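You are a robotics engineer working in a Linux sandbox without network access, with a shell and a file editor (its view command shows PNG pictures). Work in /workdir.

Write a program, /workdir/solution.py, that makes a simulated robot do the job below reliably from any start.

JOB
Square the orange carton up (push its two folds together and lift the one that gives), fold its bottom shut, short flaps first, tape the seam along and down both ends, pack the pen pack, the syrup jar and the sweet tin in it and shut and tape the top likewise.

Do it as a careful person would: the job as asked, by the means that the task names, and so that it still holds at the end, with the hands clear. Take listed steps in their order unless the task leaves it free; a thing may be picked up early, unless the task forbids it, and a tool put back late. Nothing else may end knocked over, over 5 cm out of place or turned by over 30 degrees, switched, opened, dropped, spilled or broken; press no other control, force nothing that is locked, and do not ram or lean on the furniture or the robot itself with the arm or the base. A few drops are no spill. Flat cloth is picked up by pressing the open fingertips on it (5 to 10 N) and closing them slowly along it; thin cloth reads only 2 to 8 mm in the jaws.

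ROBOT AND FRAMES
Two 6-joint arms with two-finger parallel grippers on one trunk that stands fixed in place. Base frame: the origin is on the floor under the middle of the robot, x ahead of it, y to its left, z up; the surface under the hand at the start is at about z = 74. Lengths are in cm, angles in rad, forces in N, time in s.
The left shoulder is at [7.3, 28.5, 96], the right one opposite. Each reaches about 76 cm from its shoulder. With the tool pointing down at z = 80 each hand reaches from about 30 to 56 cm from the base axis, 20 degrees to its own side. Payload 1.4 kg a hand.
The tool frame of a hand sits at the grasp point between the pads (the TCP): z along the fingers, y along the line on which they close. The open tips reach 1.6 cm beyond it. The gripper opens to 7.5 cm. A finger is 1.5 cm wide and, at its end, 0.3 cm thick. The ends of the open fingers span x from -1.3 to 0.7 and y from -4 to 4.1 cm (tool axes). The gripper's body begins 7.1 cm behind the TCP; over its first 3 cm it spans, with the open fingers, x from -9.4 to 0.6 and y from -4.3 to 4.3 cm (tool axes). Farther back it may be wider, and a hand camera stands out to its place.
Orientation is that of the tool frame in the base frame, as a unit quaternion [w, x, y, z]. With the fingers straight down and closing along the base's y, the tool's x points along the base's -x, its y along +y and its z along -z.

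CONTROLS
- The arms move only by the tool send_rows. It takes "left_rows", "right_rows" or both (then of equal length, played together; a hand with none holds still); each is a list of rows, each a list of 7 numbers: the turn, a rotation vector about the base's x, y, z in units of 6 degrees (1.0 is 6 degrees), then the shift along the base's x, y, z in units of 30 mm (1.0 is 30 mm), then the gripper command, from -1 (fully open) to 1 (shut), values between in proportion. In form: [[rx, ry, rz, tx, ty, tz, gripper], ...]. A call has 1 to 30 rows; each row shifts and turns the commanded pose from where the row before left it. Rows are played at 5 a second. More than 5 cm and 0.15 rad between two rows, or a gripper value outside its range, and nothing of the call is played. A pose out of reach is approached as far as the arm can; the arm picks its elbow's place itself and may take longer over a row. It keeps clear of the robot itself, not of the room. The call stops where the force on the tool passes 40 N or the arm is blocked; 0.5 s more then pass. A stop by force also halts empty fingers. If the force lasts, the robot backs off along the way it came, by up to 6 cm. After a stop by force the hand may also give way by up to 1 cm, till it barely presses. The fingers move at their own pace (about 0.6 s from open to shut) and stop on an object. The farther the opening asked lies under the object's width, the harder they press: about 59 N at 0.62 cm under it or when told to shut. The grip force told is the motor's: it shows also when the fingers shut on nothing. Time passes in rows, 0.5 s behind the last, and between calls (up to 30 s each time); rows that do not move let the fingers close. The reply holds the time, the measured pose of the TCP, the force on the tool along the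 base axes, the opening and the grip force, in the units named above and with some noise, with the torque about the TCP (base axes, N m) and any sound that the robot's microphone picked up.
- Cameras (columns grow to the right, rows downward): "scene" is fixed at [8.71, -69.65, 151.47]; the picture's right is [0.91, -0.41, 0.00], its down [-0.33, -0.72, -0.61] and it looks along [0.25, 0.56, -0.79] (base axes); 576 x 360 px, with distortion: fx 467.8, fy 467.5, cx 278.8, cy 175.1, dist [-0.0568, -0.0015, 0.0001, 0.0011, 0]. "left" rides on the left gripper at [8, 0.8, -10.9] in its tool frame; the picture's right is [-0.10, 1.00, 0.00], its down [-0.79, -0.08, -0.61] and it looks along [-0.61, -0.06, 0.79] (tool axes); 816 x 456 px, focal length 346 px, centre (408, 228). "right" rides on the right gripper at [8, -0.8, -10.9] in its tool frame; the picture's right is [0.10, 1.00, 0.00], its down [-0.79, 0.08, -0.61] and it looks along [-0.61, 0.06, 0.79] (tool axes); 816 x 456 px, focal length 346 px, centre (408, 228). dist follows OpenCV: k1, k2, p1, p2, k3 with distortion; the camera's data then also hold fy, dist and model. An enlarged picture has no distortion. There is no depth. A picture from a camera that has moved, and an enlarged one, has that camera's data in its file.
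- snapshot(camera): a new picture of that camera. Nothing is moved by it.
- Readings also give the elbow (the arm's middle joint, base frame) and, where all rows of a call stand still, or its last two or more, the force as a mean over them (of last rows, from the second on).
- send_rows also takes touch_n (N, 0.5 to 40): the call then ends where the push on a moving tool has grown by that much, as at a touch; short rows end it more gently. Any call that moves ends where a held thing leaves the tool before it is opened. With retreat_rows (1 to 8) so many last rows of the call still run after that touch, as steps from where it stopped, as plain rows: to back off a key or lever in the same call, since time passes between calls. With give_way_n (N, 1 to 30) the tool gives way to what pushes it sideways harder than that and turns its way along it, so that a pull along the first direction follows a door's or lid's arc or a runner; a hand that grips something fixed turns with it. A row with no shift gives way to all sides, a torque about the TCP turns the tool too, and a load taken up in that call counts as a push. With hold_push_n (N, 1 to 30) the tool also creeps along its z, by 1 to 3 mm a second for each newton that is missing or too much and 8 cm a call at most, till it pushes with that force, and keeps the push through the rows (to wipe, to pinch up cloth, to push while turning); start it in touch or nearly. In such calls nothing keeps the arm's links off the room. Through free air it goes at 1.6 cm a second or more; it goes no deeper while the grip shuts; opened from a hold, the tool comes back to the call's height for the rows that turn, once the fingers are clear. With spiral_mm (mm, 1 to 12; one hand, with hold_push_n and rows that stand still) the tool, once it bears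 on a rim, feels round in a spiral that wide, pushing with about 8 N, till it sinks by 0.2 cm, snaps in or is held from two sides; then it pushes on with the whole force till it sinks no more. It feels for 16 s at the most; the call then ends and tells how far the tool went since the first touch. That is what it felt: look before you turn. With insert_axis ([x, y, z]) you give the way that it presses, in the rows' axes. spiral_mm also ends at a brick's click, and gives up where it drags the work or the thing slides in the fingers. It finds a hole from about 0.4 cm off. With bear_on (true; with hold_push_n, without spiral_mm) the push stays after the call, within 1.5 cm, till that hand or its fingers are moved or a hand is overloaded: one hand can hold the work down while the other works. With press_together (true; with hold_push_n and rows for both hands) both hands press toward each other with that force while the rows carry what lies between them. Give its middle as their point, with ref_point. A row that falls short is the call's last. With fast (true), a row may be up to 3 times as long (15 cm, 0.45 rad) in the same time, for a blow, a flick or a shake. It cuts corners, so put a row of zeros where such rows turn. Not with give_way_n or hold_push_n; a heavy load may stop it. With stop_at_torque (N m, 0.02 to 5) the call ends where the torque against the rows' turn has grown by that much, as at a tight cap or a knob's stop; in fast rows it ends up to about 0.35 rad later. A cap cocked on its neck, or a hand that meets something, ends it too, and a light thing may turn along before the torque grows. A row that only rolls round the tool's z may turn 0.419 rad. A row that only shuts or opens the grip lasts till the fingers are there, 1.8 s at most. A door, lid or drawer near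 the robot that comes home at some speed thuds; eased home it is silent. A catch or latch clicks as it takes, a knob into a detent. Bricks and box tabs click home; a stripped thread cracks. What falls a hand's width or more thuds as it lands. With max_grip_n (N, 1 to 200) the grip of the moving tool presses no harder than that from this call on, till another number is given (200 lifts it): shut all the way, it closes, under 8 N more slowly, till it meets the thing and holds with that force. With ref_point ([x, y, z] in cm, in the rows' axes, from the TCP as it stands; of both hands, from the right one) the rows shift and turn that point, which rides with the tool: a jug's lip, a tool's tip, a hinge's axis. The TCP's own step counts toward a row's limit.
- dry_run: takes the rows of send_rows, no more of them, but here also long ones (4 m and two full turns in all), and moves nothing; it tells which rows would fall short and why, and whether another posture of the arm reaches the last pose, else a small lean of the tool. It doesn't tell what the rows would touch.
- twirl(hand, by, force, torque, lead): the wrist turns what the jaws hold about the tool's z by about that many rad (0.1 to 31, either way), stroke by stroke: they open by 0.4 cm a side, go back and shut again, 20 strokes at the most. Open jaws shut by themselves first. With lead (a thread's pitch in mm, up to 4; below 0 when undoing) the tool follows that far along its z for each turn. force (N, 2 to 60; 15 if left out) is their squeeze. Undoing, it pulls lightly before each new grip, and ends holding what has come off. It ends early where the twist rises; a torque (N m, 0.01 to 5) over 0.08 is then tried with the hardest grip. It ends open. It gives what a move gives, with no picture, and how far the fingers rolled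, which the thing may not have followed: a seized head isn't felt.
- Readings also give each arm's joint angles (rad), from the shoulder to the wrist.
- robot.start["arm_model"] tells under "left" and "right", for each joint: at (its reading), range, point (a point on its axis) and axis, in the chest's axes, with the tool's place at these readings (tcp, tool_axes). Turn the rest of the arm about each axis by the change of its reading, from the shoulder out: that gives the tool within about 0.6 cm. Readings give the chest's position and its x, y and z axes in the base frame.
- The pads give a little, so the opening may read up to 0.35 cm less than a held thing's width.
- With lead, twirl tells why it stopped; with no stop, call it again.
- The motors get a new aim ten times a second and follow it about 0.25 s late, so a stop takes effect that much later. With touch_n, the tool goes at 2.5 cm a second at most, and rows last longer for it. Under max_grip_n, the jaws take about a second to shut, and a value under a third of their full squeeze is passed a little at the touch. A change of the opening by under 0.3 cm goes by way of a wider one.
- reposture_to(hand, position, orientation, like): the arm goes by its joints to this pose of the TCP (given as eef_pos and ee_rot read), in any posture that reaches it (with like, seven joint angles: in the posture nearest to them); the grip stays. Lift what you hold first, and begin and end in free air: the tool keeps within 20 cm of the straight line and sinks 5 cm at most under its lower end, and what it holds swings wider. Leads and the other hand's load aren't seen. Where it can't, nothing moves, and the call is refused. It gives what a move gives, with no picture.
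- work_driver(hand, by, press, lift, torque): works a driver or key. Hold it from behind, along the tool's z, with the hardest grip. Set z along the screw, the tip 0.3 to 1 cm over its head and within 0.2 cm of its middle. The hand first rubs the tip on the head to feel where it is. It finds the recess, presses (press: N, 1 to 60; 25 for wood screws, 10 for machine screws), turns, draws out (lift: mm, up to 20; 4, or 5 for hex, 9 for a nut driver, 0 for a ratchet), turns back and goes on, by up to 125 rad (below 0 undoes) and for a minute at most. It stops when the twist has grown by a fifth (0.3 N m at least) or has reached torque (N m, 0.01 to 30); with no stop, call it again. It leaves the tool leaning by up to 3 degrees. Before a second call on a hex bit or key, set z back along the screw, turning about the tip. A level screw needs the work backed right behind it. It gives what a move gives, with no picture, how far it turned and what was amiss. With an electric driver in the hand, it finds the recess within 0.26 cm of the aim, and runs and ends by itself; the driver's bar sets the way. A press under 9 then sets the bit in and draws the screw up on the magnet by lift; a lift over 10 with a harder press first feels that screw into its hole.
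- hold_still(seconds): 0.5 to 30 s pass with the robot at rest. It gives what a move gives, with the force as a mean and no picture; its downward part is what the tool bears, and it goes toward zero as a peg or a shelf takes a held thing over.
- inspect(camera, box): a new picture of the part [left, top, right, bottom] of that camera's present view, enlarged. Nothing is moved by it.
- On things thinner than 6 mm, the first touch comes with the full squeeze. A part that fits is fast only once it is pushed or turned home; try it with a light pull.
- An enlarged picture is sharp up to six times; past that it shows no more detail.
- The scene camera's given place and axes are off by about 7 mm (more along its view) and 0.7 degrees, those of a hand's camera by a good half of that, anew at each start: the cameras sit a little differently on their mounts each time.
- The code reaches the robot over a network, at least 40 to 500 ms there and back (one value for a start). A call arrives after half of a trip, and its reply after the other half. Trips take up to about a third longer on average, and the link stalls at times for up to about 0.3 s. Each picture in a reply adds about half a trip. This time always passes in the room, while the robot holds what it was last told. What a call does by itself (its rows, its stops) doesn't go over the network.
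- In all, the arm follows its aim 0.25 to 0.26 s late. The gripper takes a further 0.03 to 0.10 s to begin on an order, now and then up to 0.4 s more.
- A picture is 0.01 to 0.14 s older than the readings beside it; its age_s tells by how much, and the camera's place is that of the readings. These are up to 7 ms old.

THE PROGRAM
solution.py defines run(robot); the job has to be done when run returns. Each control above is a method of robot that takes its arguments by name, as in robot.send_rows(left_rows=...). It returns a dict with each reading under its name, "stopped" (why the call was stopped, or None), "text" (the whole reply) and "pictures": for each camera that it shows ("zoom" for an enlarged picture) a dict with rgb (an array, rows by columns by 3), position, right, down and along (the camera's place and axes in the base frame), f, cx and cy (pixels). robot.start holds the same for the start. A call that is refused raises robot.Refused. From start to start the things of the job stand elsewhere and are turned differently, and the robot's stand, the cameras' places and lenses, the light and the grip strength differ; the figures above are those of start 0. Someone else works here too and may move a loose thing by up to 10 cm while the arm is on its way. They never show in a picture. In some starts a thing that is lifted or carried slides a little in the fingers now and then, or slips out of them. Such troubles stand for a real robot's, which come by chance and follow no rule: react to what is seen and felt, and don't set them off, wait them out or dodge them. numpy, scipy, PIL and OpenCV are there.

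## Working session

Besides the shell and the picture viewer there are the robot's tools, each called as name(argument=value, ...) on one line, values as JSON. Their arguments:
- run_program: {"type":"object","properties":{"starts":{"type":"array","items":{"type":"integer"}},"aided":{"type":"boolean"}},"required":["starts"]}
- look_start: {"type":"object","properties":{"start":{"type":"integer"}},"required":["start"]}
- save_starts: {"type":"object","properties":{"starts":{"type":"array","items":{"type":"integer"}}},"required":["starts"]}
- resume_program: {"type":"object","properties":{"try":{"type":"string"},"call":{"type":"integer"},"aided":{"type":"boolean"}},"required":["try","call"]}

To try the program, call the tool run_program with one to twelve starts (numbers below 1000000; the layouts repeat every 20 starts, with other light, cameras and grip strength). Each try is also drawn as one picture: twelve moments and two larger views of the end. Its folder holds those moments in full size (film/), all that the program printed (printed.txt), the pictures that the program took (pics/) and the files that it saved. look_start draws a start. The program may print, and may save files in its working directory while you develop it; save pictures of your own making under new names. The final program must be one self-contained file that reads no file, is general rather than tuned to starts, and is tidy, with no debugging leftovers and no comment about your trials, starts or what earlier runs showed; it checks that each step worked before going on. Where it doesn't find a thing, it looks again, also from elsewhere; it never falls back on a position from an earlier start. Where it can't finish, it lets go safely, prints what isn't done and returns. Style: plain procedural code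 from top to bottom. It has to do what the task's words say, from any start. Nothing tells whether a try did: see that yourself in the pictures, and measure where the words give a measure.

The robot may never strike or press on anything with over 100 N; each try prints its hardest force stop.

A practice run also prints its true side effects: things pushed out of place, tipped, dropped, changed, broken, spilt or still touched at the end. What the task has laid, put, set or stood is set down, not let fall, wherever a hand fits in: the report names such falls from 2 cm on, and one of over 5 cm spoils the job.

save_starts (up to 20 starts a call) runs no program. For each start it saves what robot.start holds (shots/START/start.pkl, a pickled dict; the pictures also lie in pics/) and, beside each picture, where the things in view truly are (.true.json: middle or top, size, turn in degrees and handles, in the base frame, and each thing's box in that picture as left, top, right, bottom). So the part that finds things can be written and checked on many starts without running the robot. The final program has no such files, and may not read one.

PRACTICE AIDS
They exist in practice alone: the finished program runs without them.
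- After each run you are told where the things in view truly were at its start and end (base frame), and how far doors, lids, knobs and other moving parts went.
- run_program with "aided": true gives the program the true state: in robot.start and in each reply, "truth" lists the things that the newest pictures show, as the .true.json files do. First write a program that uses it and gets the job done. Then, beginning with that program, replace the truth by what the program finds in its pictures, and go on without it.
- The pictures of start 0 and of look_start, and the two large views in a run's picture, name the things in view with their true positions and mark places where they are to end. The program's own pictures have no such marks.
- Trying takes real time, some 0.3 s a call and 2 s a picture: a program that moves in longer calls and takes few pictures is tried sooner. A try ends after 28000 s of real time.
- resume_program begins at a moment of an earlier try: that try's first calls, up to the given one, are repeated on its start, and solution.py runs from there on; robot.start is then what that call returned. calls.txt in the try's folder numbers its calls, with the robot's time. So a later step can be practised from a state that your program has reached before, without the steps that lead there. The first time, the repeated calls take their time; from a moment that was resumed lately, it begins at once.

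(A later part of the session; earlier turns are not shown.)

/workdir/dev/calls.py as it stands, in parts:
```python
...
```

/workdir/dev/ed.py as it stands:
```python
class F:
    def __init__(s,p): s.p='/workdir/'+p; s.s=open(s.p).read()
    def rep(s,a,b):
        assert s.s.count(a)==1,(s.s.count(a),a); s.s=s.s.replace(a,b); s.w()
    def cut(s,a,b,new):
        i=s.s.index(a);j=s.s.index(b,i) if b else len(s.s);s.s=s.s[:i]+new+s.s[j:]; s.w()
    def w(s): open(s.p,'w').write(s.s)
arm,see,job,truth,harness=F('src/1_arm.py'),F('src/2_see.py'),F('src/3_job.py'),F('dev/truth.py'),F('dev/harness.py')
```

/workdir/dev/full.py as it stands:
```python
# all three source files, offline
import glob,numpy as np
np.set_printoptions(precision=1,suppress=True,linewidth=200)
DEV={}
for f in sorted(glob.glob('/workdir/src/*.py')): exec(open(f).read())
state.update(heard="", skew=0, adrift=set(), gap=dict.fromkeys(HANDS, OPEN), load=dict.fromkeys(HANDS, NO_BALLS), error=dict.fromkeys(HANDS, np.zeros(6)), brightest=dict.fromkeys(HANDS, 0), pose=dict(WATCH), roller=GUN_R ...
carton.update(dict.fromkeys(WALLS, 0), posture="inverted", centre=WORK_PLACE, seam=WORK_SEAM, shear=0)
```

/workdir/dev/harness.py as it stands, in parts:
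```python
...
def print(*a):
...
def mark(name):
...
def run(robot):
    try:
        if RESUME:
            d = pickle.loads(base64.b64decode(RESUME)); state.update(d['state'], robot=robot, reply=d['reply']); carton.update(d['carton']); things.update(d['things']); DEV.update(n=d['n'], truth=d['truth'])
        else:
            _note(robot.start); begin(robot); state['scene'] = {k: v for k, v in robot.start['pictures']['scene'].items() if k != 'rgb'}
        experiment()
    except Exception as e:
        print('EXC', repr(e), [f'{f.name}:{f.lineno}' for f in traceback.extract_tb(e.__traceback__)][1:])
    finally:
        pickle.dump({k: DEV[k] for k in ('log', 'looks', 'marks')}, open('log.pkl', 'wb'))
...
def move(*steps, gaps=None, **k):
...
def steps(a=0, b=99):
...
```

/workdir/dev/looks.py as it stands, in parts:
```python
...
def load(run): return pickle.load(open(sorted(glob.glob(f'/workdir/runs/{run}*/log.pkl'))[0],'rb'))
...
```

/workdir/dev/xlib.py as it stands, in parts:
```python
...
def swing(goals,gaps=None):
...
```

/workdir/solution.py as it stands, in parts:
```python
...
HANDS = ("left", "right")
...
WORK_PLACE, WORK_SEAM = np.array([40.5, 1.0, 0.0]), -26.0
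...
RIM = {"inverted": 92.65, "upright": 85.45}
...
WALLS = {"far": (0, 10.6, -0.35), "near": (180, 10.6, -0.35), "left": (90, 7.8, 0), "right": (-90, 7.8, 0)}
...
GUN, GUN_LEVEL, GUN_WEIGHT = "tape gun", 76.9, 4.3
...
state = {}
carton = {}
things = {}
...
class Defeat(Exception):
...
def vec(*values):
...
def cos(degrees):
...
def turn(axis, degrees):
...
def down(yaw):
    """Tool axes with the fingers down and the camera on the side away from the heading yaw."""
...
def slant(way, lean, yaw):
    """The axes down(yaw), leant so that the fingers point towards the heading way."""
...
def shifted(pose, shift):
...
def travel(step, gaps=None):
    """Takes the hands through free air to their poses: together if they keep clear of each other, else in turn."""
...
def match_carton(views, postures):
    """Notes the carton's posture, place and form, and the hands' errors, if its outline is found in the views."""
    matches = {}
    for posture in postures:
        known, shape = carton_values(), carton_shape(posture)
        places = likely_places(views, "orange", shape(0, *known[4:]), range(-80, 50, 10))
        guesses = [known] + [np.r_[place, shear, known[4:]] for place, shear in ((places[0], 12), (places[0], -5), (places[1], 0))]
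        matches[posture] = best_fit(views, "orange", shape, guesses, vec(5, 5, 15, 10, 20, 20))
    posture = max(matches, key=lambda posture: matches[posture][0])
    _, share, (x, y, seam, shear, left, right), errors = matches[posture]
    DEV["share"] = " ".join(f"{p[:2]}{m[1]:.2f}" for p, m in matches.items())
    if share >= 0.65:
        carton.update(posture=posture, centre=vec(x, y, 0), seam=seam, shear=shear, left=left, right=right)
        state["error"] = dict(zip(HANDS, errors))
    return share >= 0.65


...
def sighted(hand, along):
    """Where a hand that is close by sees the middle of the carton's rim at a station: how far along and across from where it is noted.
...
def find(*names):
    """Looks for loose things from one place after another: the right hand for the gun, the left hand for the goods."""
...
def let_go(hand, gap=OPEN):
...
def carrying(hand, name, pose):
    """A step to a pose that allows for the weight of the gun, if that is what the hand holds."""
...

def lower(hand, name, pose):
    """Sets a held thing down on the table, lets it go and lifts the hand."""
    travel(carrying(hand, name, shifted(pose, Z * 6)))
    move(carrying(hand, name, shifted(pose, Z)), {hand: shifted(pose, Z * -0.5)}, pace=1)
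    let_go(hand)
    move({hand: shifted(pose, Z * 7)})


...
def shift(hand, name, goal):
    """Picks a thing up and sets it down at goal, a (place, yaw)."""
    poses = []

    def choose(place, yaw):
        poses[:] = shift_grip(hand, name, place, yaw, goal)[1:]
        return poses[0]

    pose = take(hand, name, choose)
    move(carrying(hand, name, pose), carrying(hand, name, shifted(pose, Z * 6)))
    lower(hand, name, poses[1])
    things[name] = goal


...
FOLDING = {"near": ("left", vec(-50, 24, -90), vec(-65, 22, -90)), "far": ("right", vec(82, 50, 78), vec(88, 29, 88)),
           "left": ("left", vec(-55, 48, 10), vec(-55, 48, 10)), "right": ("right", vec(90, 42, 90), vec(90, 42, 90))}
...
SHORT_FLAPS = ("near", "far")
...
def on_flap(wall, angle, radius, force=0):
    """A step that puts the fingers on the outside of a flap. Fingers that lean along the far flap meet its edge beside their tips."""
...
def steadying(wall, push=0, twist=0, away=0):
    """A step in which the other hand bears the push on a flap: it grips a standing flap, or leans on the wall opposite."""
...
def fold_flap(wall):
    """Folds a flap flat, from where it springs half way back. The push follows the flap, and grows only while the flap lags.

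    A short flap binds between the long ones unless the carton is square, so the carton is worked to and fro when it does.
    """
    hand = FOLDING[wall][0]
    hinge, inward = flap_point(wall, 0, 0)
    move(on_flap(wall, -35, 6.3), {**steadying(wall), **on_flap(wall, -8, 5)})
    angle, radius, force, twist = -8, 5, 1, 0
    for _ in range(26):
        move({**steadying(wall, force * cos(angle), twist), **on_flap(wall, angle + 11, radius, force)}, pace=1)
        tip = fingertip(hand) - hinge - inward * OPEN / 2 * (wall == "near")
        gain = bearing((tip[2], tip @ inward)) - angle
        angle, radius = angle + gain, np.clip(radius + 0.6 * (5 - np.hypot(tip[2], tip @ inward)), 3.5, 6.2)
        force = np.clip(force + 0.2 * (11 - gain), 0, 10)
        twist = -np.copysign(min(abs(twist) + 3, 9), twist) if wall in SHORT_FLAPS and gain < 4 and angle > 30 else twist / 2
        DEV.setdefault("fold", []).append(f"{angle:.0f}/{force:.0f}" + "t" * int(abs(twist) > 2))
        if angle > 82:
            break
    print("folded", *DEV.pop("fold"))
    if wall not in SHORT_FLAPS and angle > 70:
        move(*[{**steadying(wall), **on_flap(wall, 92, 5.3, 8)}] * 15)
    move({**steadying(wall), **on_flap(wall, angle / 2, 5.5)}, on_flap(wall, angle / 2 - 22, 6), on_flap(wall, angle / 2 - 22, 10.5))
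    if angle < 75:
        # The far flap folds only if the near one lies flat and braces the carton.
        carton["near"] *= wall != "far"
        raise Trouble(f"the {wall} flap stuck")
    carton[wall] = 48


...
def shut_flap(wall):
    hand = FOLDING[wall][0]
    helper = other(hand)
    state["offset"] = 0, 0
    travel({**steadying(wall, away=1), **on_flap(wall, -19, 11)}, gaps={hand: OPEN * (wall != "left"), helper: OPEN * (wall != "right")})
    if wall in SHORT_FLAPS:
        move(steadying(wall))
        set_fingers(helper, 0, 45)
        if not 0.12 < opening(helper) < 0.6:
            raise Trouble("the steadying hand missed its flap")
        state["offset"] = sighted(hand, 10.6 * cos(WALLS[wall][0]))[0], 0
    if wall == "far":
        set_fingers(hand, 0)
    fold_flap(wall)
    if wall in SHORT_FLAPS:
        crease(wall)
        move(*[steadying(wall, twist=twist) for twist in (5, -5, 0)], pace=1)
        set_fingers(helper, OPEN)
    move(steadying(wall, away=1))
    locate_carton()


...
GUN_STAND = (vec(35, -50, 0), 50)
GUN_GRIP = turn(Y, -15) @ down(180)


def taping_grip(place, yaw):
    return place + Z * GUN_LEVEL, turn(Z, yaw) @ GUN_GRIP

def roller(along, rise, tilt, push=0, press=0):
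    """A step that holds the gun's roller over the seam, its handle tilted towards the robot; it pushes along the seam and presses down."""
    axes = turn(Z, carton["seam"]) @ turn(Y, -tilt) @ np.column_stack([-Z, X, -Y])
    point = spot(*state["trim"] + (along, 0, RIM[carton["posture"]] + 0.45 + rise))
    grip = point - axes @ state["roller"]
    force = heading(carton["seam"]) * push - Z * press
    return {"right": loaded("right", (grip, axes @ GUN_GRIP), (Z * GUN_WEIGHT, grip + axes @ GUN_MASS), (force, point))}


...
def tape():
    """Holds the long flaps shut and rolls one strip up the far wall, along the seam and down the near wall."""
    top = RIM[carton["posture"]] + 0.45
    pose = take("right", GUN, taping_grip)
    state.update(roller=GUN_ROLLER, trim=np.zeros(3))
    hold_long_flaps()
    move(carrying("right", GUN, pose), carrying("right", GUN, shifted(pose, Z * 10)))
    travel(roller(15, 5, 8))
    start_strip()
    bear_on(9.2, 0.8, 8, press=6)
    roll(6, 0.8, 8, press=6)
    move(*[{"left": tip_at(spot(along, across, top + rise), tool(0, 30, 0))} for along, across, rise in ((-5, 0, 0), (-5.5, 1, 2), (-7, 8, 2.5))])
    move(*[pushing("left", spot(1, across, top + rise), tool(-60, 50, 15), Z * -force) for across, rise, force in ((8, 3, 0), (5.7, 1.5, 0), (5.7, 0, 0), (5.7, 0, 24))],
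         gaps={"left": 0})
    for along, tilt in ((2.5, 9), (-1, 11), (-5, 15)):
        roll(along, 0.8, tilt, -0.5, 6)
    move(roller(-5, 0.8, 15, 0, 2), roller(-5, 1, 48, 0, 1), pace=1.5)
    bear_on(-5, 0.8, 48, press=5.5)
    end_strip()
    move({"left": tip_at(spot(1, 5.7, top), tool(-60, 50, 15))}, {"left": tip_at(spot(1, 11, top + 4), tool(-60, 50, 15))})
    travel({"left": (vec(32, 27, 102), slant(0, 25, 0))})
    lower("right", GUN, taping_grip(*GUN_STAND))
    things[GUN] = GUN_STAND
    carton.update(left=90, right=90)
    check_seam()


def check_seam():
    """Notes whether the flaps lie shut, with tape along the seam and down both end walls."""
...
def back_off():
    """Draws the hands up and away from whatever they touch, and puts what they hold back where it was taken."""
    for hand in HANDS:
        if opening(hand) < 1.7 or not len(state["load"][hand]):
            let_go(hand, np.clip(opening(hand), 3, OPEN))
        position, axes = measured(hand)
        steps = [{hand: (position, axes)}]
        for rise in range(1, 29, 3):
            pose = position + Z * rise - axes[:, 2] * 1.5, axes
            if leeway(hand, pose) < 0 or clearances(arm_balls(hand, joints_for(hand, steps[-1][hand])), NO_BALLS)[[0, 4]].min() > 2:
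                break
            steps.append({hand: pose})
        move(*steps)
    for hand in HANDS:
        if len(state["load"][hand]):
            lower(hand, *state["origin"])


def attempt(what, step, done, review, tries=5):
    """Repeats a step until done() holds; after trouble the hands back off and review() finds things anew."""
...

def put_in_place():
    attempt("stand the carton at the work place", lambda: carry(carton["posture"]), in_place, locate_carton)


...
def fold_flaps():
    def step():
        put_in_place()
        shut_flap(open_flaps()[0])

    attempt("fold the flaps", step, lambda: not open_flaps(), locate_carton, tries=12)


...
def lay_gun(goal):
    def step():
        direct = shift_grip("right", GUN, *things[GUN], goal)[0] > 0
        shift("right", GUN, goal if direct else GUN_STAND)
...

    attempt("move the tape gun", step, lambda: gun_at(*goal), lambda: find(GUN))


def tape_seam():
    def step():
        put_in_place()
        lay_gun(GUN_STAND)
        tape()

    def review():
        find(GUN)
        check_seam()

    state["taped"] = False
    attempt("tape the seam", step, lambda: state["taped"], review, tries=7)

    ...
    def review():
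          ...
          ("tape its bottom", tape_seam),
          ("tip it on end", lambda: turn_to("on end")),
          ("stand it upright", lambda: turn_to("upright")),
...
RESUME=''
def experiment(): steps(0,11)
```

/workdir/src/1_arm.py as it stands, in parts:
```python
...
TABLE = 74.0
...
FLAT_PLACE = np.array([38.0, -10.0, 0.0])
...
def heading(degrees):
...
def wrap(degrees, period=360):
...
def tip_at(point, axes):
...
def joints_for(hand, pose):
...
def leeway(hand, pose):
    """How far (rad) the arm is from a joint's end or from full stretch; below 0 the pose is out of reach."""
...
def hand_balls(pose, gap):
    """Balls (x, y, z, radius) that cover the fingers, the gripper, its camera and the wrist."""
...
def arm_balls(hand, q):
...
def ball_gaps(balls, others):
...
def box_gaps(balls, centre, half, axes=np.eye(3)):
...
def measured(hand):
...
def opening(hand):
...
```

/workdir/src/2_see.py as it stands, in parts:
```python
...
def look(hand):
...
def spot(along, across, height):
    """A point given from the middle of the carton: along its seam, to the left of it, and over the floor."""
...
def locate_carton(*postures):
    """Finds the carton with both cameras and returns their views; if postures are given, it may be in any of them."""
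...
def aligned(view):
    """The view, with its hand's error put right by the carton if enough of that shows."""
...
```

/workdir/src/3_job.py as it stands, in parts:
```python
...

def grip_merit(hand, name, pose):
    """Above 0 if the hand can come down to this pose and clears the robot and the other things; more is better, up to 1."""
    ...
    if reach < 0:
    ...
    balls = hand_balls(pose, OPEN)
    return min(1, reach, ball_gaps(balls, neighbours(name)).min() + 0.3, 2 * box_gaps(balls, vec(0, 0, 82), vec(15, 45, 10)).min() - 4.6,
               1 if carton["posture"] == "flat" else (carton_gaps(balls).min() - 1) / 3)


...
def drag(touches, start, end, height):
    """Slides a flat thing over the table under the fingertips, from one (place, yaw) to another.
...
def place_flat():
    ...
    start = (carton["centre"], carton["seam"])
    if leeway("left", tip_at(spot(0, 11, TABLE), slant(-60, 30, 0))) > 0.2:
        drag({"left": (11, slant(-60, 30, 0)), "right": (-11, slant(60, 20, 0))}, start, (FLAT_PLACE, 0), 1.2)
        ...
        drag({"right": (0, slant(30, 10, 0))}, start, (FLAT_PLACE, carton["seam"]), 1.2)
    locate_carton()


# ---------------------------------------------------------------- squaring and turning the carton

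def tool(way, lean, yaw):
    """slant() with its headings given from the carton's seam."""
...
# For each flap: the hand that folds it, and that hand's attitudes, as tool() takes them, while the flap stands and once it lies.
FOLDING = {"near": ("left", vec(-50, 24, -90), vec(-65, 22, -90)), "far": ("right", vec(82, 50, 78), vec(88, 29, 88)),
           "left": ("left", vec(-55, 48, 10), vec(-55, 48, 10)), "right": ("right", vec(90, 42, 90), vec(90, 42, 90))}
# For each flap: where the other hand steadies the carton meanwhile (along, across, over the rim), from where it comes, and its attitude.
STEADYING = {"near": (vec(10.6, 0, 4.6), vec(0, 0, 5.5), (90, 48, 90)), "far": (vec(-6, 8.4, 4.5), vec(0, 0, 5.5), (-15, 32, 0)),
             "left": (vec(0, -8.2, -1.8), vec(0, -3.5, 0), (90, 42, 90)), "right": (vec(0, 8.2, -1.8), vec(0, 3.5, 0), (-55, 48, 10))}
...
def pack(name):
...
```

```bash
cd /workdir && cat > mk <<'E'
#!/usr/bin/env python3
# mk [run:mark ...]: experiment() from stdin -> solution.py
import sys,glob,pickle,base64,ast,os
res={}
for a in sys.argv[1:]:
    r,k=a.split(':');f=glob.glob('/workdir/runs/%s*/log.pkl'%r)[0]
    m=pickle.load(open(f,'rb'))['marks'][k]
    res[a]=base64.b64encode(m).decode();print(f.split('/')[-2],'resume at call',pickle.loads(m)['n'])
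fs=sorted(glob.glob('/workdir/src/*.py'))+['/workdir/dev/harness.py']+['/workdir/dev/watch.py']
s=''.join(open(f).read() for f in fs)+'\nRESUME=%r\n'%res+sys.stdin.read()
ast.parse(s);open('/workdir/solution.py','w').write(s)
E
cat > /tmp/e.py <<'E'
from ed import *
harness.rep("d = pickle.loads(base64.b64decode(RESUME));", "D = {k: pickle.loads(base64.b64decode(v)) for k, v in RESUME.items()}; DEV['key'] = min(D, key=lambda k: sum(np.abs(vec(*D[k]['reply'][h + q]) - robot.start[h + q]).sum() for h in HANDS for q in ('_eef_pos', '_ee_rot')) if 'left_eef_pos' in robot.start else 0); d = D[DEV['key']]; print('resumed', DEV['key'], list(robot.start)[:4]);")
see.rep("""        guesses = [known] + [np.r_[place""","""        guesses = [known, np.r_[known[:4], -known[4:] % 135]] + [np.r_[place""")
job.rep("""GUN_GRIP = turn(Y, -15) @ down(180)
""","""GUN_GRIP = turn(Y, -15) @ down(180)
# The gun is swung between lying and hanging by way of this pose, with its nose low over the table.
GUN_RAISED = (vec(46, -36, 98), turn(Z, 150) @ turn(Y, 55) @ GUN_GRIP)
""")
job.rep("""    move(carrying("right", GUN, pose), carrying("right", GUN, shifted(pose, Z * 10)))
    travel(roller(15, 5, 8))
""","""    swing = [carrying("right", GUN, via) for via in (pose, shifted(pose, Z * 4), GUN_RAISED)]
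    move(*swing, roller(15, 4, 8, across=-16), roller(14, 4, 8))
""")
job.rep("""    travel({"left": (vec(32, 27, 102), slant(0, 25, 0))})
    lower("right", GUN, taping_grip(*GUN_STAND))
    things[GUN] = GUN_STAND
    carton.update(left=90, right=90)
""","""    move(roller(9, 7, 8, across=-18), *swing[:0:-1])
    set_down("right", GUN, pose)
""")
job.rep("def roller(along, rise, tilt, push=0, press=0):","def roller(along, rise, tilt, push=0, press=0, across=0):")
job.rep("""state["trim"] + (along, 0, RIM""","""state["trim"] + (along, across, RIM""")
job.rep('''def lower(hand, name, pose):
    """Sets a held thing down on the table, lets it go and lifts the hand."""
    travel(carrying(hand, name, shifted(pose, Z * 6)))
    move(carrying(hand, name, shifted(pose, Z)), {hand: shifted(pose, Z * -0.5)}, pace=1)
    let_go(hand)
    move({hand: shifted(pose, Z * 7)})
''','''def set_down(hand, name, pose):
    """Lowers a held thing onto the table, lets it go and lifts the hand."""
    move(carrying(hand, name, shifted(pose, Z)), {hand: shifted(pose, Z * -0.5)}, pace=1)
    let_go(hand)
    move({hand: shifted(pose, Z * 7)})


def bring(hand, name, pose):
    travel(carrying(hand, name, shifted(pose, Z * 6)))
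    set_down(hand, name, pose)
''')
job.rep("    lower(hand, name, poses[1])","    bring(hand, name, poses[1])")
job.rep("""lower(hand, *state["origin"])""","""bring(hand, *state["origin"])""")
job.rep("""    def review():
        find(GUN)
        check_seam()

    state["taped"] = False
    attempt("tape the seam", step, lambda: state["taped"], review, tries=7)""","""    def review():
        things.pop(GUN, None)
        check_seam()

    state["taped"] = False
    attempt("tape the seam", step, lambda: state["taped"], review, tries=7)""")
job.rep("""    attempt("move the tape gun", step""","""    if GUN not in things:
        find(GUN)
    attempt("move the tape gun", step""")
job.rep("""        put_in_place()
        lay_gun(GUN_STAND)
        tape()""","""        lay_gun(GUN_STAND)
        put_in_place()
        tape()""")
job.rep("""          ("tip it on end",""","""          ("lay the tape gun aside", lambda: lay_gun(GUN_STAND)),
          ("tip it on end",""")
job.rep("""        state["offset"] = sighted(hand, 10.6 * cos(WALLS[wall][0]))[0], 0
""","""        along, across, _ = sighted(hand, 10.6 * cos(WALLS[wall][0]))
        state["offset"] = along, np.clip(0.7 * across + 1.2, -1, 2.6) * (wall == "far")
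""")
job.rep("force = np.clip(force + 0.2 * (11 - gain), 0, 10)","force = np.clip(force + 0.2 * (11 - gain), 0, 10 if wall in SHORT_FLAPS else 16)")
job.rep("**on_flap(wall, 92, 5.3, 8)}] * 15)","**on_flap(wall, 92, 5.3, max(force - 2, 8))}] * 15)")
job.rep("locate_carton, tries=12)","locate_carton, tries=20)")
E
./py /tmp/e.py; cat > /tmp/g.py <<'E'
from full import *
import json
W=lambda p:p[0]+p[1]@vec(-4.6,0,-17.4)
for wall in FOLDING:
  o=[]
  for post in RIM:
    for seam in (-34,-26,-18):
      for dx,dy in ((0,0),(2,0),(-1.7,0),(0,2.5),(0,-2.5)):
        carton.update(posture=post,seam=seam,centre=WORK_PLACE+(dx,dy,0)); state['offset']=(0,2.6*(wall=='far'))
        for a,f,t in itertools.product((10,40,70,93),(0,10 if wall in SHORT_FLAPS else 16),(-9,0,9) if wall in SHORT_FLAPS else (0,)):
            s={**steadying(wall,f*cos(a-11),t),**on_flap(wall,a,5,f)}
            o.append((round(np.linalg.norm(W(s['left'])-W(s['right'])),1),post,seam,dx,dy,a,f,t,(W(s['left'])-carton['centre'])@turn(Z,seam),(W(s['right'])-carton['centre'])@turn(Z,seam)))
  print(wall,min(o,key=lambda x:x[0]),min([x for x in o if x[7]==0],key=lambda x:x[0])[0])
E
./py /tmp/g.py; python3 dev/calls.py 076_start44 90 96 | cut -c1-200
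```

```text
near (np.float64(17.4), 'inverted', -18, 2, 0, 70, 10, -9, array([ -4.3,   2.1, 111.5]), array([  7.7, -10.4, 112.5])) 18.7
far (np.float64(21.4), 'inverted', -26, 0, 2.5, 40, 10, 9, array([-10.8,  10.5, 117.8]), array([  5.1,  -2.3, 111.2])) 21.7
left (np.float64(30.1), 'upright', -34, 2, 0, 40, 16, 0, array([-4.1, 14.2, 99.6]), array([  0.3, -15.2, 104.5])) 30.1
right (np.float64(31.0), 'inverted', -34, 2, 0, 40, 16, 0, array([ -3.5,  17.4, 104.2]), array([ -0.1, -12.4, 112.1])) 31.0
90 ['shut_flap', 'fold_flap'] 202.3 l tip[37.3  3.3 96. ] F[-7.5  4.5  5.8] g7.5 r tip[50.2 -2.1 97.3] F[ 6.6 -1.1  0. ] g0.27
91 ['shut_flap', 'fold_flap'] 203.5 l tip[37.4  3.2 95.8] F[-4.5  1.   7.9] g7.5 r tip[50.2 -2.1 97.2] F[ 6.9 -2.5 -0.2] g0.27
92 ['shut_flap', 'fold_flap'] 204.8 l tip[37.4  3.2 95.7] F[-7.7  3.7  8.6] g7.5 r tip[50.2 -2.2 97.3] F[ 9.7 -2.3  1.2] g0.27
93 ['shut_flap', 'fold_flap'] 206.3 l tip[37.4  3.3 94.6] F[-10.9   3.1   0.9] g7.5 r tip[49.8 -2.  97.2] F[ 0.5 -3.1  0.7] g0.27
94 ['shut_flap', 'fold_flap'] 207.7 l tip[37.8  3.2 93.8] F[-6.4  1.7  3.8] g7.5 r tip[50.  -2.  97.3] F[ 6.2 -0.9  1.6] g0.27
95 ['shut_flap', 'fold_flap'] 209.1 l tip[38.1  3.1 93.3] F[-4.9  1.9  3.9] g7.5 r tip[50.1 -2.2 97.3] F[ 5.3 -1.6  1.4] g0.27
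96 ['let_go', 'set_fingers'] 210.5 l tip[38.1  3.1 93.3] F[-4.8  1.7  4.4] g7.5 r tip[50.  -2.2 97.3] F[ 6.4 -1.1  1.8] g0.27
```

```bash
cd /workdir && cat > /tmp/g.py <<'E'
from full import *
import pickle
W=lambda p:p[0]+p[1]@vec(-4.6,0,-17.4)
def info():
    B={h:arm_balls(h,joints_for(h,P[h])) for h in HANDS}
    D=np.linalg.norm(B['left'][:,None,:3]-B['right'][None,:,:3],axis=2)-B['left'][:,None,3]-B['right'][None,:,3]
    return round(D.min(),1),tuple(int(i) for i in np.unravel_index(D.argmin(),D.shape)),round(np.linalg.norm(W(P['left'])-W(P['right'])),1)
for d in sorted(glob.glob('runs/*/log.pkl')):
    L=pickle.load(open(d,'rb'))
    if not isinstance(L,dict) or 'log' not in L: continue
    for l in L['log']:
        t=[v for k,v in l.items() if 'out of reach' in k and 'other arm' in v] if isinstance(l,dict) else []
        if t:
            state['reply']=l; P={h:measured(h) for h in HANDS}; state['gap']={h:opening(h) for h in HANDS}
            print(d[5:16],l['n'],t[0][-28:],info())
state['gap']={'left':7.5,'right':0}
for a,f,t in itertools.product((40,70,93),(0,10),(-9,0,9)):
    P={**steadying('near',f*cos(a-11),t),**on_flap('near',a,5,f)}; print(a,f,t,info(),end=' | ')
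E
./py /tmp/g.py | sed 's/np.float64//g' | tail -12
```

```text
076_start44 95 ort by 0.6 cm and 0.017 rad) ((5.8), (13, 12), (20.9))
076_start44 127 ort by 0.5 cm and 0.017 rad) ((5.2), (13, 12), (20.1))
076_start44 470 ort by 0.5 cm and 0.017 rad) ((5.3), (13, 12), (20.5))
076_start44 502 ort by 0.6 cm and 0.017 rad) ((4.2), (13, 12), (19.4))
076_start44 527 ort by 0.6 cm and 0.017 rad) ((4.2), (13, 12), (19.4))
076_start44 552 ort by 0.5 cm and 0.017 rad) ((4.2), (13, 12), (19.4))
40 0 -9 ((6.3), (11, 12), (20.9)) | 40 0 0 ((6.7), (11, 13), (22.4)) | 40 0 9 ((7.1), (11, 13), (23.7)) | 40 10 -9 ((0.9), (13, 13), (18.0)) | 40 10 0 ((0.9), (13, 13), (19.3)) | 40 10 9 ((1.1), (13, 13), (20.4)) | 70 0 -9 ((4.8), (13, 12), (19.4)) | 70 0 0 ((5.6), (11, 11), (20.7)) | 70 0 9 ((6.0), (13, 13), (22.0)) | 70 10 -9 ((1.1), (13, 12), (17.6)) | 70 10 0 ((2.0), (11, 10), (18.8)) | 70 10 9 ((2.2), (11, 10), (20.0)) | 93 0 -9 ((4.1), (13, 12), (19.2)) | 93 0 0 ((5.3), (13, 12), (20.6)) | 93 0 9 ((6.2), (11, 10), (21.8)) | 93 10 -9 ((4.5), (13, 12), (19.1)) | 93 10 0 ((5.6), (13, 12), (20.5)) | 93 10 9 ((6.4), (3, 13), (21.7)) | 
```

```bash
cd /workdir && cat > /tmp/g.py <<'E'
from full import *
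state['gap']={'left':7.5,'right':0}
def g(P):
    return ball_gaps(*[arm_balls(h,joints_for(h,P[h])) for h in HANDS]).min()
for att,st,ly,pl in [((90,48,90),(-50,24,-90),(-65,22,-90),4.6),((90,58,90),(-50,24,-90),(-65,22,-90),4.6),((90,65,90),(-50,24,-90),(-65,22,-90),4.6),((100,50,90),(-50,24,-90),(-65,22,-90),4.6),((90,48,90),(-50,30,-90),(-60,28,-90),4.6),((90,48,90),(-60,31,-90),(-72,30,-90),4.6),((90,56,90),(-58,29,-90),(-70,28,-90),4.6),((90,60,90),(-60,31,-90),(-72,30,-90),4.6)]:
    STEADYING['near']=(vec(10.6,0,pl),vec(0,0,5.5),att); FOLDING['near']=('left',vec(*st),vec(*ly))
    p=on_flap('near',90,5)['left']; b=hand_balls(p,7.5); cam=(b[:2,:3]-spot(0,0,RIM['inverted']))@turn(Z,-26)
    print(att,st,ly,[round(float(min(g({**steadying('near',f*cos(a-11),t),**on_flap('near',a,5,f)}) for f in (0,10) for t in (-9,0,9))),1) for a in (10,40,70,93)],'cam',cam[0],leeway('right',steadying('near')['right']).round(2))
print(steadying('near',8)['right'][0]-steadying('near')['right'][0],on_flap('near',40,5,10)['left'][0]-on_flap('near',40,5)['left'][0])
E
./py /tmp/g.py; sed -n 1,40p dev/geo.py | cut -c1-220
```

```text
(90, 48, 90) (-50, 24, -90) (-65, 22, -90) [-0.9, 0.9, 1.1, 4.1] cam [-3.7 11.9  9.1] 0.97
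(90, 58, 90) (-50, 24, -90) (-65, 22, -90) [0.9, 0.3, 2.0, 4.4] cam [-3.7 11.9  9.1] 0.92
(90, 65, 90) (-50, 24, -90) (-65, 22, -90) [2.3, 0.6, 2.1, 4.6] cam [-3.7 11.9  9.1] 0.84
(100, 50, 90) (-50, 24, -90) (-65, 22, -90) [0.9, 1.1, 2.1, 5.5] cam [-3.7 11.9  9.1] 0.85
(90, 48, 90) (-50, 30, -90) (-60, 28, -90) [0.4, 1.5, 3.0, 5.5] cam [-4.5 12.6  8.3] 0.97
(90, 48, 90) (-60, 31, -90) (-72, 30, -90) [0.3, 0.4, 2.7, 5.0] cam [-3.5 13.1  7.3] 0.97
(90, 56, 90) (-58, 29, -90) (-70, 28, -90) [1.5, 0.6, 2.6, 5.2] cam [-3.6 12.8  7.8] 0.94
(90, 60, 90) (-60, 31, -90) (-72, 30, -90) [2.6, 1.1, 2.6, 5.2] cam [-3.5 13.1  7.3] 0.9
[-5.6  2.4 -1.4] [ 4.5 -1.3  0.1]
import sys
sys.path.insert(0,'/workdir/dev')
from kin import *
np.set_printoptions(precision=2,suppress=True,linewidth=200)
def heading(deg): return vec(np.cos(np.radians(deg)), np.sin(np.radians(deg)), 0)
def down(yaw): return turn(Z, yaw) @ aim(-Z, Y)
def slant(way,lean,yaw):
    "fingers lean so that the tips point toward heading 'way'; yaw as for down()"
    return turn(heading(way+90),-lean)@down(yaw)
def at(p,R): return (p-R[:,2]*1.6,R)
def seg(a,b,n): return [vec(*a)+(vec(*b)-vec(*a))*k/(n-1) for k in range(n)]
def hand_points(h,gap=0):
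    s=1 if h=='left' else -1;P=[]
    for y in(-4.3,0,4.3): P+=[(*p,0) for p in seg((-9.4,y,-7.1),(.6,y,-7.1),5)]
    for sy in(-1,1):
        P+=[(*p,0) for p in seg((.6,sy*(gap/2+.5),-2.5),(.6,sy*min(gap/2+2,4.3),-7),3)]
        P+=[(*p,0) for p in seg((-2.5,sy*(gap/2+.5),-2.5),(-6,sy*min(gap/2+2,4.3),-7),3)]
    P+=[(8,.8*s,-10.9,1.8),(5,0,-12,.6),(2,0,-13,.6),(-4.4,0,-12,3.2),(-4.4,0,-16.6,4.2)]
    return np.array(P,float)
def links(h,p,R):
    q=ik(h,p,R);R0=rot_z(q[0]);el=BASE[h]+R0@(2*X+rot_y(q[1])@Z*UPPER);w4=el+R0@rot_y(q[1]+q[2]-BEND)@Z*FORE
    return el,w4
def body(h,p,R,gap=0):
    H=hand_points(h,gap);el,w4=links(h,p,R)
    return np.vstack([np.c_[p+H[:,:3]@R.T,H[:,3]]]+[[*(w4*(1-a)+el*a),4] for a in(0,.2,.4,.6,.8,1)])
def panel_gap(B,panels):
    m=99
    for o,a,b in panels:
        d=B[:,:3]-o;u=np.clip(d@a/(a@a),0,1);v=np.clip(d@b/(b@b),0,1)
        m=min(m,(np.linalg.norm(d-u[:,None]*a-v[:,None]*b,axis=1)-B[:,3]).min())
    return m
def carton(c,seam,top,near=0,far=0,left=0,right=0):
    "c: xy; top: z of the long flaps' hinge"
    s,w=heading(seam),heading(seam+90);c=vec(c[0],c[1],top);out=[]
    for n,t,dn,dt,a,dz in((-s,w,10.5,7.5,near,-.35),(s,w,10.5,7.5,far,-.35),(w,s,7.5,10.5,left,0),(-w,s,7.5,10.5,right,0)):
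        o=c+n*dn-t*dt+Z*dz;a=np.radians(a)
        out+=[(o,t*2*dt,Z*(TABLE-o[2])),(o,t*2*dt,7.5*(Z*np.cos(a)-n*np.sin(a)))]
    return out
def guard(h,p,R):
    s=1 if h=='left' else -1;el,w4=links(h,p,R)
```

```bash
cd /workdir && cat > /tmp/g.py <<'E'
from full import *
import json
carton['seam']=0
for a in ((90,48,90),(101,50,86),(101,50,94)): print(a,tool(*a).T.round(2).tolist())
# flat cartons
S=[]
for s in range(20):
    t=[x for x in json.load(open(glob.glob(f'shots/{s}/pics/*scene*.true.json')[0])) if x['name']=='orange carton'][0] if 0 else None
    J=json.load(open(glob.glob(f'shots/{s}/pics/*scene*.true.json')[0])); J=J if isinstance(J,list) else J['things']
    t=[x for x in J if x['name']=='orange carton'][0]
    S.append(((vec(*t['centre'])+heading(t['yaw'])*7.5)*(1,1,0),wrap(t['yaw']+90)))
def plate(p): return box_gaps(hand_balls(p,1.5),vec(0,0,90),vec(15,45,2)).min()
for c,s in sorted(S,key=lambda x:x[0][0]):
    carton.update(centre=c,seam=s,posture='flat')
    ps=[('left',tip_at(spot(0,11,TABLE+1),slant(-60,30,0))),('right',tip_at(spot(0,-11,TABLE+1),slant(60,20,0))),('right',tip_at(spot(0,0,TABLE+1),slant(30,10,0))),('right',tip_at(spot(0,0,TABLE+1),slant(30,0,0)))]
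    print(c[:2].round(),round(s),*['%.2f/%.1f'%(leeway(h,p),plate(p)) for h,p in ps])
E
./py /tmp/g.py
```

```text
(90, 48, 90) [[-0.0, -0.67, -0.74], [-1.0, 0.0, -0.0], [0.0, 0.74, -0.67]]
(101, 50, 86) [[-0.14, -0.66, -0.74], [-0.98, -0.02, 0.2], [-0.15, 0.75, -0.64]]
(101, 50, 94) [[0.0, -0.65, -0.76], [-0.99, -0.11, 0.09], [-0.15, 0.75, -0.64]]Traceback (most recent call last):
  File "/tmp/g.py", line 10, in <module>
    t=[x for x in J if x['name']=='orange carton'][0]
      ~~~~~~~~~~~~~~~~~~~~~~~~~~~~~~~~~~~~~~~~~~~~^^^
IndexError: list index out of range
```

```bash
cd /workdir && ls shots/0/pics; python3 -c "
import json,glob
for f in glob.glob('shots/0/pics/*.true.json'): print(f,[x['name'] for x in (lambda J:J if isinstance(J,list) else J['things'])(json.load(open(f)))][:30])" | cut -c1-400; grep -l "shots" dev/*.py
```

```text
000_left.json
000_left.png
000_left.true.json
000_right.json
000_right.png
000_right.true.json
000_scene.json
000_scene.png
000_scene.true.json
shots/0/pics/000_scene.true.json ['orange carton', 'pen pack', 'orange carton inside', 'syrup jar', 'sweet tin', 'orange carton back wall', 'orange carton left bottom flap', 'orange carton left wall', 'orange carton back bottom flap', 'orange carton right wall', 'orange carton back top flap', 'orange carton front bottom flap', 'orange carton front top flap', 'orange carton left top flap', 'orange 
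shots/0/pics/000_right.true.json ['orange carton', 'pen pack', 'orange carton inside', 'syrup jar', 'sweet tin', 'orange carton back wall', 'orange carton left bottom flap', 'orange carton left wall', 'orange carton back bottom flap', 'orange carton right wall', 'orange carton back top flap', 'orange carton front bottom flap', 'orange carton front top flap', 'orange carton left top flap', 'orange 
shots/0/pics/000_left.true.json ['orange carton', 'pen pack', 'orange carton inside', 'syrup jar', 'sweet tin', 'orange carton back wall', 'orange carton left bottom flap', 'orange carton left wall', 'orange carton back bottom flap', 'orange carton right wall', 'orange carton back top flap', 'orange carton front bottom flap', 'orange carton front top flap', 'orange carton left top flap', 'orange c
dev/camerr.py
dev/kin0.py
dev/sum.py
dev/top.py
```

```bash
cd /workdir && cat >> dev/full.py <<'E'
import json
def layout(s):
    T={}
    for f in glob.glob(f'/workdir/shots/{s}/pics/*.true.json')+glob.glob(f'/workdir/shots/{s+20}/pics/*.true.json'):
        J=json.load(open(f)); T.update({x['name']:x for x in (J if isinstance(J,list) else J['things'])})
    return T
E
cat > /tmp/g.py <<'E'
from full import *
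S=[]
for s in range(20):
    t=layout(s).get('orange carton')
    if t: S.append(((vec(*t['centre'])+heading(t['yaw'])*7.5)*(1,1,0),wrap(t['yaw']+90),s))
def plate(p): return box_gaps(hand_balls(p,1.5),vec(0,0,90),vec(15,45,2)).min()
for c,s,k in sorted(S,key=lambda x:x[0][0]):
    carton.update(centre=c,seam=s,posture='flat')
    ps=[('left',tip_at(spot(0,11,TABLE+1),slant(-60,30,0))),('right',tip_at(spot(0,-11,TABLE+1),slant(60,20,0))),('right',tip_at(spot(0,0,TABLE+1),slant(30,10,0))),('right',tip_at(spot(0,0,TABLE+1),slant(30,0,0)))]
    print(k,c[:2].round(),round(s),*['%.2f/%.1f'%(leeway(h,p),plate(p)) for h,p in ps])
E
./py /tmp/g.py
```

```text
13 [ 28. -29.] -21 1.05/5.4 0.61/0.4 0.53/1.8 0.69/3.1
7 [ 31. -29.] 20 0.97/2.2 0.99/8.0 0.64/4.4 0.81/5.9
0 [ 32. -25.] 0 1.09/4.8 0.78/4.8 0.67/4.8 0.85/6.3
10 [ 33. -28.] -19 0.90/9.5 0.78/3.1 0.74/6.5 0.91/8.1
8 [ 34. -22.] 2 1.16/6.9 0.86/7.9 0.81/7.6 0.99/9.2
18 [ 36. -10.] 14 0.86/6.0 0.93/11.3 1.06/8.8 0.86/10.4
19 [ 36. -32.] 20 0.89/5.5 0.90/12.8 0.87/9.2 0.97/10.9
17 [ 36. -30.] 0 0.86/9.2 0.98/9.6 0.89/9.7 0.96/11.3
16 [ 37. -16.] 22 1.06/6.2 1.10/14.4 1.02/10.5 0.88/12.1
15 [ 37. -36.] 26 0.44/5.8 0.75/15.9 0.98/10.6 0.93/12.3
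4 [ 38. -17.] -5 1.29/11.9 0.91/10.4 1.06/11.5 0.86/13.2
3 [ 38. -21.] 16 1.19/8.2 1.05/14.4 1.00/11.5 0.90/13.2
12 [ 39. -23.] 3 1.14/10.9 1.05/12.5 1.01/12.0 0.89/13.7
14 [ 39. -24.] 23 1.15/7.5 0.99/16.2 1.01/12.1 0.89/13.7
1 [ 39. -23.] -11 1.02/13.8 0.97/10.1 1.03/12.3 0.88/14.0
6 [ 41. -30.] -12 0.41/16.0 0.95/12.0 1.08/14.4 0.85/16.0
2 [ 42. -21.] 14 1.20/11.6 0.99/17.3 1.08/14.8 0.81/16.5
11 [ 45. -20.] 18 1.09/14.3 0.89/21.5 0.99/18.3 0.70/20.0
9 [ 48. -18.] 12 1.00/18.1 0.87/23.2 0.90/21.0 0.58/22.8
5 [ 50. -21.] 9 0.66/20.7 0.77/24.7 0.84/23.2 0.52/24.9
```

```bash
cd /workdir && cat > /tmp/e.py <<'E'
from ed import *
job.cut('''    if leeway("left", tip_at(spot(0, 11, TABLE)''','''    locate_carton()


# ---------------------------------------------------------------- squaring''','''    # The nearer the carton lies, the less the hands lean ahead, so that the wrists clear the robot's plate.
    ahead = np.clip(3 * (carton["centre"][0] - 32), -20, 30)
    touches = {"left": (11, slant(ahead - 90, 29, 0)), "right": (-11, slant(90 - ahead, 20, 0))}
    if leeway("left", tip_at(spot(0, 11, TABLE), touches["left"][1])) > 0.2:
        drag(touches, start, (FLAT_PLACE, 0), 1.2)
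    else:
        drag({"right": (0, slant(30, ahead / 3, 0))}, start, (FLAT_PLACE, carton["seam"]), 1.2)
''')
job.rep("vec(-65, 22, -90)","vec(-56, 25, -90)")
job.rep("vec(0, 0, 5.5), (90, 48, 90))","vec(0, 0, 5.5), (98, 49, 87))")
E
cat dev/ed.py; ./py /tmp/e.py; grep -n -A14 "^def place_flat" src/3_job.py | tail -5; sed -i "s/    ps=\[.*/    ahead=np.clip(3*(c[0]-32),-20,30);ps=[('left',tip_at(spot(0,11,TABLE+1),slant(ahead-90,29,0))),('right',tip_at(spot(0,-11,TABLE+1),slant(90-ahead,20,0))),('right',tip_at(spot(0,0,TABLE+1),slant(30,ahead\/3,0)))]/" /tmp/g.py; ./py /tmp/g.py | tr '\n' '|'
cat > /tmp/x.py <<'E'
def experiment():
    k=DEV['key']
    if '25' in k: steps(4,5)
    elif '47' in k: steps(2,5)
    else:
        pack('sweet tin'); locate_carton()
        global take
        _take=take
        def take(*a):
            p=_take(*a); DEV['film']=1; return p
        global travel
        _tr=travel
        def travel(s,**k):
            _tr(s,**k)
            if DEV.get('film'): sighted('left',0); v=aligned(look('left')); print('err',v['error'])
        mark('pen'); pack('pen pack')
E
./mk 076_start25:4 076_start47:2 076_start44:8 < /tmp/x.py
```

```text
class F:
    def __init__(s,p): s.p='/workdir/'+p; s.s=open(s.p).read()
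    def rep(s,a,b):
        assert s.s.count(a)==1,(s.s.count(a),a); s.s=s.s.replace(a,b); s.w()
    def cut(s,a,b,new):
        i=s.s.index(a);j=s.s.index(b,i) if b else len(s.s);s.s=s.s[:i]+new+s.s[j:]; s.w()
    def w(s): open(s.p,'w').write(s.s)
arm,see,job,truth,harness=F('src/1_arm.py'),F('src/2_see.py'),F('src/3_job.py'),F('dev/truth.py'),F('dev/harness.py')
233-    locate_carton()
234-
235-
236-# ---------------------------------------------------------------- squaring and turning the carton
237-
13 [ 28. -29.] -21 0.69/8.3 0.84/0.1 0.75/3.8|7 [ 31. -29.] 20 1.00/2.8 0.76/9.9 0.83/6.1|0 [ 32. -25.] 0 1.12/6.7 0.89/6.5 0.86/6.4|10 [ 33. -28.] -19 0.66/11.4 0.90/4.4 0.89/7.8|8 [ 34. -22.] 2 1.19/8.4 0.95/9.1 0.96/8.7|18 [ 36. -10.] 14 0.99/7.1 1.06/12.4 0.96/9.8|19 [ 36. -32.] 20 0.79/6.4 0.73/13.9 0.98/10.2|17 [ 36. -30.] 0 0.73/10.3 0.83/10.5 0.99/10.5|16 [ 37. -16.] 22 1.15/7.0 1.00/15.2 1.02/11.2|15 [ 37. -36.] 26 0.32/6.4 0.61/16.8 1.03/11.3|4 [ 38. -17.] -5 1.24/12.6 0.99/11.0 1.03/12.0|3 [ 38. -21.] 16 1.20/8.8 0.95/15.0 1.06/12.1|12 [ 39. -23.] 3 1.06/11.5 0.97/13.0 1.07/12.5|14 [ 39. -24.] 23 1.15/8.0 0.90/16.7 1.07/12.5|1 [ 39. -23.] -11 0.94/14.4 1.03/10.6 1.07/12.7|6 [ 41. -30.] -12 0.33/16.1 0.93/12.1 1.07/14.5|2 [ 42. -21.] 14 1.17/11.7 0.99/17.4 1.07/14.9|11 [ 45. -20.] 18 1.06/14.3 0.89/21.5 0.99/18.3|9 [ 48. -18.] 12 0.97/18.1 0.87/23.2 0.90/21.0|5 [ 50. -21.] 9 0.62/20.7 0.77/24.7 0.84/23.2|076_start25 resume at call 65
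076_start47 resume at call 43
076_start44 resume at call 330
```

```bash
cd /workdir && cat > /tmp/e.py <<'E'
from ed import *
job.cut('''    # The nearer the carton lies''','''    locate_carton()


# ---------------------------------------------------------------- squaring''','''    touches = {"left": (11, slant(-60, 30, 0)), "right": (-11, slant(60, 20, 0))}
    poses = {hand: tip_at(spot(0, across, TABLE), axes) for hand, (across, axes) in touches.items()}
    if all(leeway(hand, pose) > 0.2 and plate_gap(hand_balls(pose, 0)) > 4 for hand, pose in poses.items()):
        drag(touches, start, (FLAT_PLACE, 0), 1.2)
    else:
        drag({"right": (0, slant(30, np.clip(start[0][0] - 33, -8, 10), 0))}, start, (FLAT_PLACE, carton["seam"]), 1.2)
''')
job.rep("2 * box_gaps(balls, vec(0, 0, 82), vec(15, 45, 10)).min() - 4.6","2 * plate_gap(balls) - 4.6")
job.rep('''def grip_merit(''','''def plate_gap(balls):
    """How far the balls are from the plate on which the arms stand."""
    return box_gaps(balls, vec(0, 0, 82), vec(15, 45, 10)).min()


def grip_merit(''')
E
./py /tmp/e.py; ./mk 076_start25:4 076_start47:2 076_start44:8 < /tmp/x.py
```

```text
076_start25 resume at call 65
076_start47 resume at call 43
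076_start44 resume at call 330
```

resume_program(try="076_start44", call=330, aided=true)

```text
start 44: the program ran to its end; ended at 778 s after 51 calls; force stops 0; side effects: none; picture: runs/078_start44/film.png
truly, at the start (base frame, cm): pen pack middle [37.7, 11.9, 75.1], turned -137.0 degrees; orange carton inside top [34.1, -8.8, 81.8], turned -95.0 degrees; syrup jar middle [63.6, 18.1, 75.9], turned -62.0 degrees; sweet tin middle [55.0, 23.4, 75.4], turned 67.0 degrees; orange carton front bottom flap middle [29.7, -8.5, 74.2], turned to 0.0 degrees (shut 90.0, open 0.0); orange carton left bottom flap middle [30.3, -5.5, 74.8], turned to 0.0 degrees (shut 90.0, open 0.0); orange carton back bottom flap middle [28.4, -23.4, 75.1], turned to 0.0 degrees (shut 90.0, open 0.0); orange carton left wall middle [39.3, -6.2, 74.8], turned to 2.0 degrees (shut 90.0, open 0.0); orange carton back wall middle [37.8, -24.2, 75.1], turned to 178.0 degrees (shut 90.0, open 0.0); orange carton right bottom flap middle [28.6, -26.4, 74.4], turned to -0.0 degrees (shut 90.0, open 0.0); orange carton right wall middle [37.5, -27.2, 74.4], turned to 2.0 degrees (shut 90.0, open 0.0); orange carton left top flap middle [48.2, -7.0, 74.8], turned to 0.0 degrees (shut 90.0, open 0.0); orange carton front top flap middle [48.4, -10.0, 74.2], turned to 0.0 degrees (shut 90.0, open 0.0); orange carton back top flap middle [47.1, -25.0, 75.1], turned to 0.0 degrees (shut 90.0, open 0.0); orange carton right top flap middle [46.5, -27.9, 74.4], turned to -0.0 degrees (shut 90.0, open 0.0); leaflet middle [70.4, -11.5, 87.3], turned -79.0 degrees
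truly, at the end (base frame, cm): orange carton middle [44.8, 10.1, 79.7], turned -26.0 degrees; pen pack middle [43.2, -0.4, 75.8], turned 157.0 degrees; sweet tin middle [48.9, 2.6, 76.1], turned 15.0 degrees; orange carton front top flap middle [44.9, 10.1, 89.1], turned to -0.5 degrees (shut 90.0, open 0.0); orange carton back top flap middle [38.7, -3.9, 89.1], turned to 0.9 degrees (shut 90.0, open 0.0); orange carton right top flap middle [51.4, -1.6, 88.7], turned to -0.0 degrees (shut 90.0, open 0.0); orange carton left top flap middle [32.1, 7.8, 88.7], turned to -0.3 degrees (shut 90.0, open 0.0); orange carton back wall middle [38.7, -4.0, 79.7], turned to 92.6 degrees (shut 90.0, open 0.0); orange carton right wall middle [51.3, -1.6, 79.7], turned to 87.4 degrees (shut 90.0, open 0.0); orange carton left wall middle [32.2, 7.8, 79.7], turned to 87.4 degrees (shut 90.0, open 0.0); orange carton front bottom flap middle [43.2, 6.7, 74.2], turned to 90.3 degrees (shut 90.0, open 0.0); orange carton right bottom flap middle [47.9, -0.1, 74.6], turned to 90.0 degrees (shut 90.0, open 0.0); orange carton back bottom flap middle [40.3, -0.5, 74.2], turned to 90.0 degrees (shut 90.0, open 0.0); leaflet middle [70.4, -11.5, 87.3], turned -79.0 degrees; red tape gun middle [38.0, -44.3, 76.9], turned 49.0 degrees
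truly, parts that move: orange carton front bottom flap turns from 90 (shut) to 0 (open) degrees: 0 at the start, -8.7 to 90.4 on the way, 90.3 at the end; orange carton left bottom flap turns from 90 (shut) to 0 (open) degrees: 0 at the start, -3.4 to 172 on the way, 90 at the end; orange carton back bottom flap turns from 90 (shut) to 0 (open) degrees: 0 at the start, -4.7 to 90.4 on the way, 90 at the end; orange carton left wall turns from 90 (shut) to 0 (open) degrees: 2 at the start, 2 to 134.5 on the way, 87.4 at the end; orange carton back wall turns from 90 (shut) to 0 (open) degrees: 178 at the start, 45.5 to 178 on the way, 92.6 at the end; orange carton right bottom flap turns from 90 (shut) to 0 (open) degrees: -0 at the start, -0 to 172 on the way, 90 at the end; orange carton right wall turns from 90 (shut) to 0 (open) degrees: 2 at the start, 2 to 134.5 on the way, 87.4 at the end; orange carton left top flap turns from 90 (shut) to 0 (open) degrees: 0 at the start, -0.3 to 0 on the way, -0.3 at the end
```

```bash
cd /workdir; cut -c1-150 runs/078_start44/log.txt | sed 's/ r \[.*//; s/  */ /g'; ./sheet 078 3 0 99 0.5 zoom
```

```text
0 resumed 076_start44:8 ['stopped', 'text', 'time_s', 'left_eef_pos']
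332 tin 55,23 .96 E0.1
334 tin 55,23 .86 E0.6
337 grip sweet tin 5.05
341 floor 0.42
346 upr [42. 3.6] se-25 sh-3 le-1 ri-1 up0.97 E[-0. 0.6] 1 -0
346 == pen 727s 08:34:40
348 pen 41,24,2 .79 E0.3
351 grip pen pack 4.45
353 [41.8 3. ] se-26 sh-3 le1 ri1 l [-10.2 18. -3.9] F[-0.8 -0.3 -3.1]
355 sight l 0.83 [ 0.4 -1.3 0.3]
356 err [ 0.7 0.5 -1.9 -0.2 -0.2 0.8]
358 [41.8 3. ] se-26 sh-3 le1 ri1 l [1.7 0.1 4.6] F[ 1.2 -0.3 1.2]
360 [41.8 3. ] se-26 sh-3 le1 ri1 l [1.9 0.1 3.7] F[-1.9 1.3 -1.3]
362 [41.8 3. ] se-26 sh-3 le1 ri1 l [2. 0. 0.6] F[-12.9 2.7 -3.1]
364 [41.8 3. ] se-26 sh-3 le1 ri1 l [ 1.3 0.1 -4.1] F[ 6.6 -2.1 0.9]
366 [41.8 3. ] se-26 sh-3 le1 ri1 l [ 1.6 -3.7 -6.1] F[6. 0.1 1.3]
368 [41.8 3. ] se-26 sh-3 le1 ri1 l [ 2.3 -4.1 -9.3] F[-3.7 1.1 6. ]
368 floor 0.55
371 [41.8 3. ] se-26 sh-3 le1 ri1 l [ 1.2 -3.8 -6.7] F[ 2.2 -0.3 -1.7]
373 [41.8 3. ] se-26 sh-3 le1 ri1 l [ 1.2 -0.2 -4.2] F[ 0.1 -0.9 -1.1]
375 [41.8 3. ] se-26 sh-3 le1 ri1 l [ 2.2 -0.1 0.8] F[-7.4 1.3 -1.5]
377 [41.8 3. ] se-26 sh-3 ri1 l [2.1 0.2 3.5] F[ 1.8 -0.1 -0.5]
379 [41.8 3. ] se-26 sh-3 ri1 l [1.8 0.2 4.6] F[ 8.8 -0.7 1.7]
381 [41.8 3. ] se-26 sh-3 ri1 l [ 2. 0.3 11.8] F[ 1.6 -0.4 -2.5]
/workdir/runs/078_start44 13
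```

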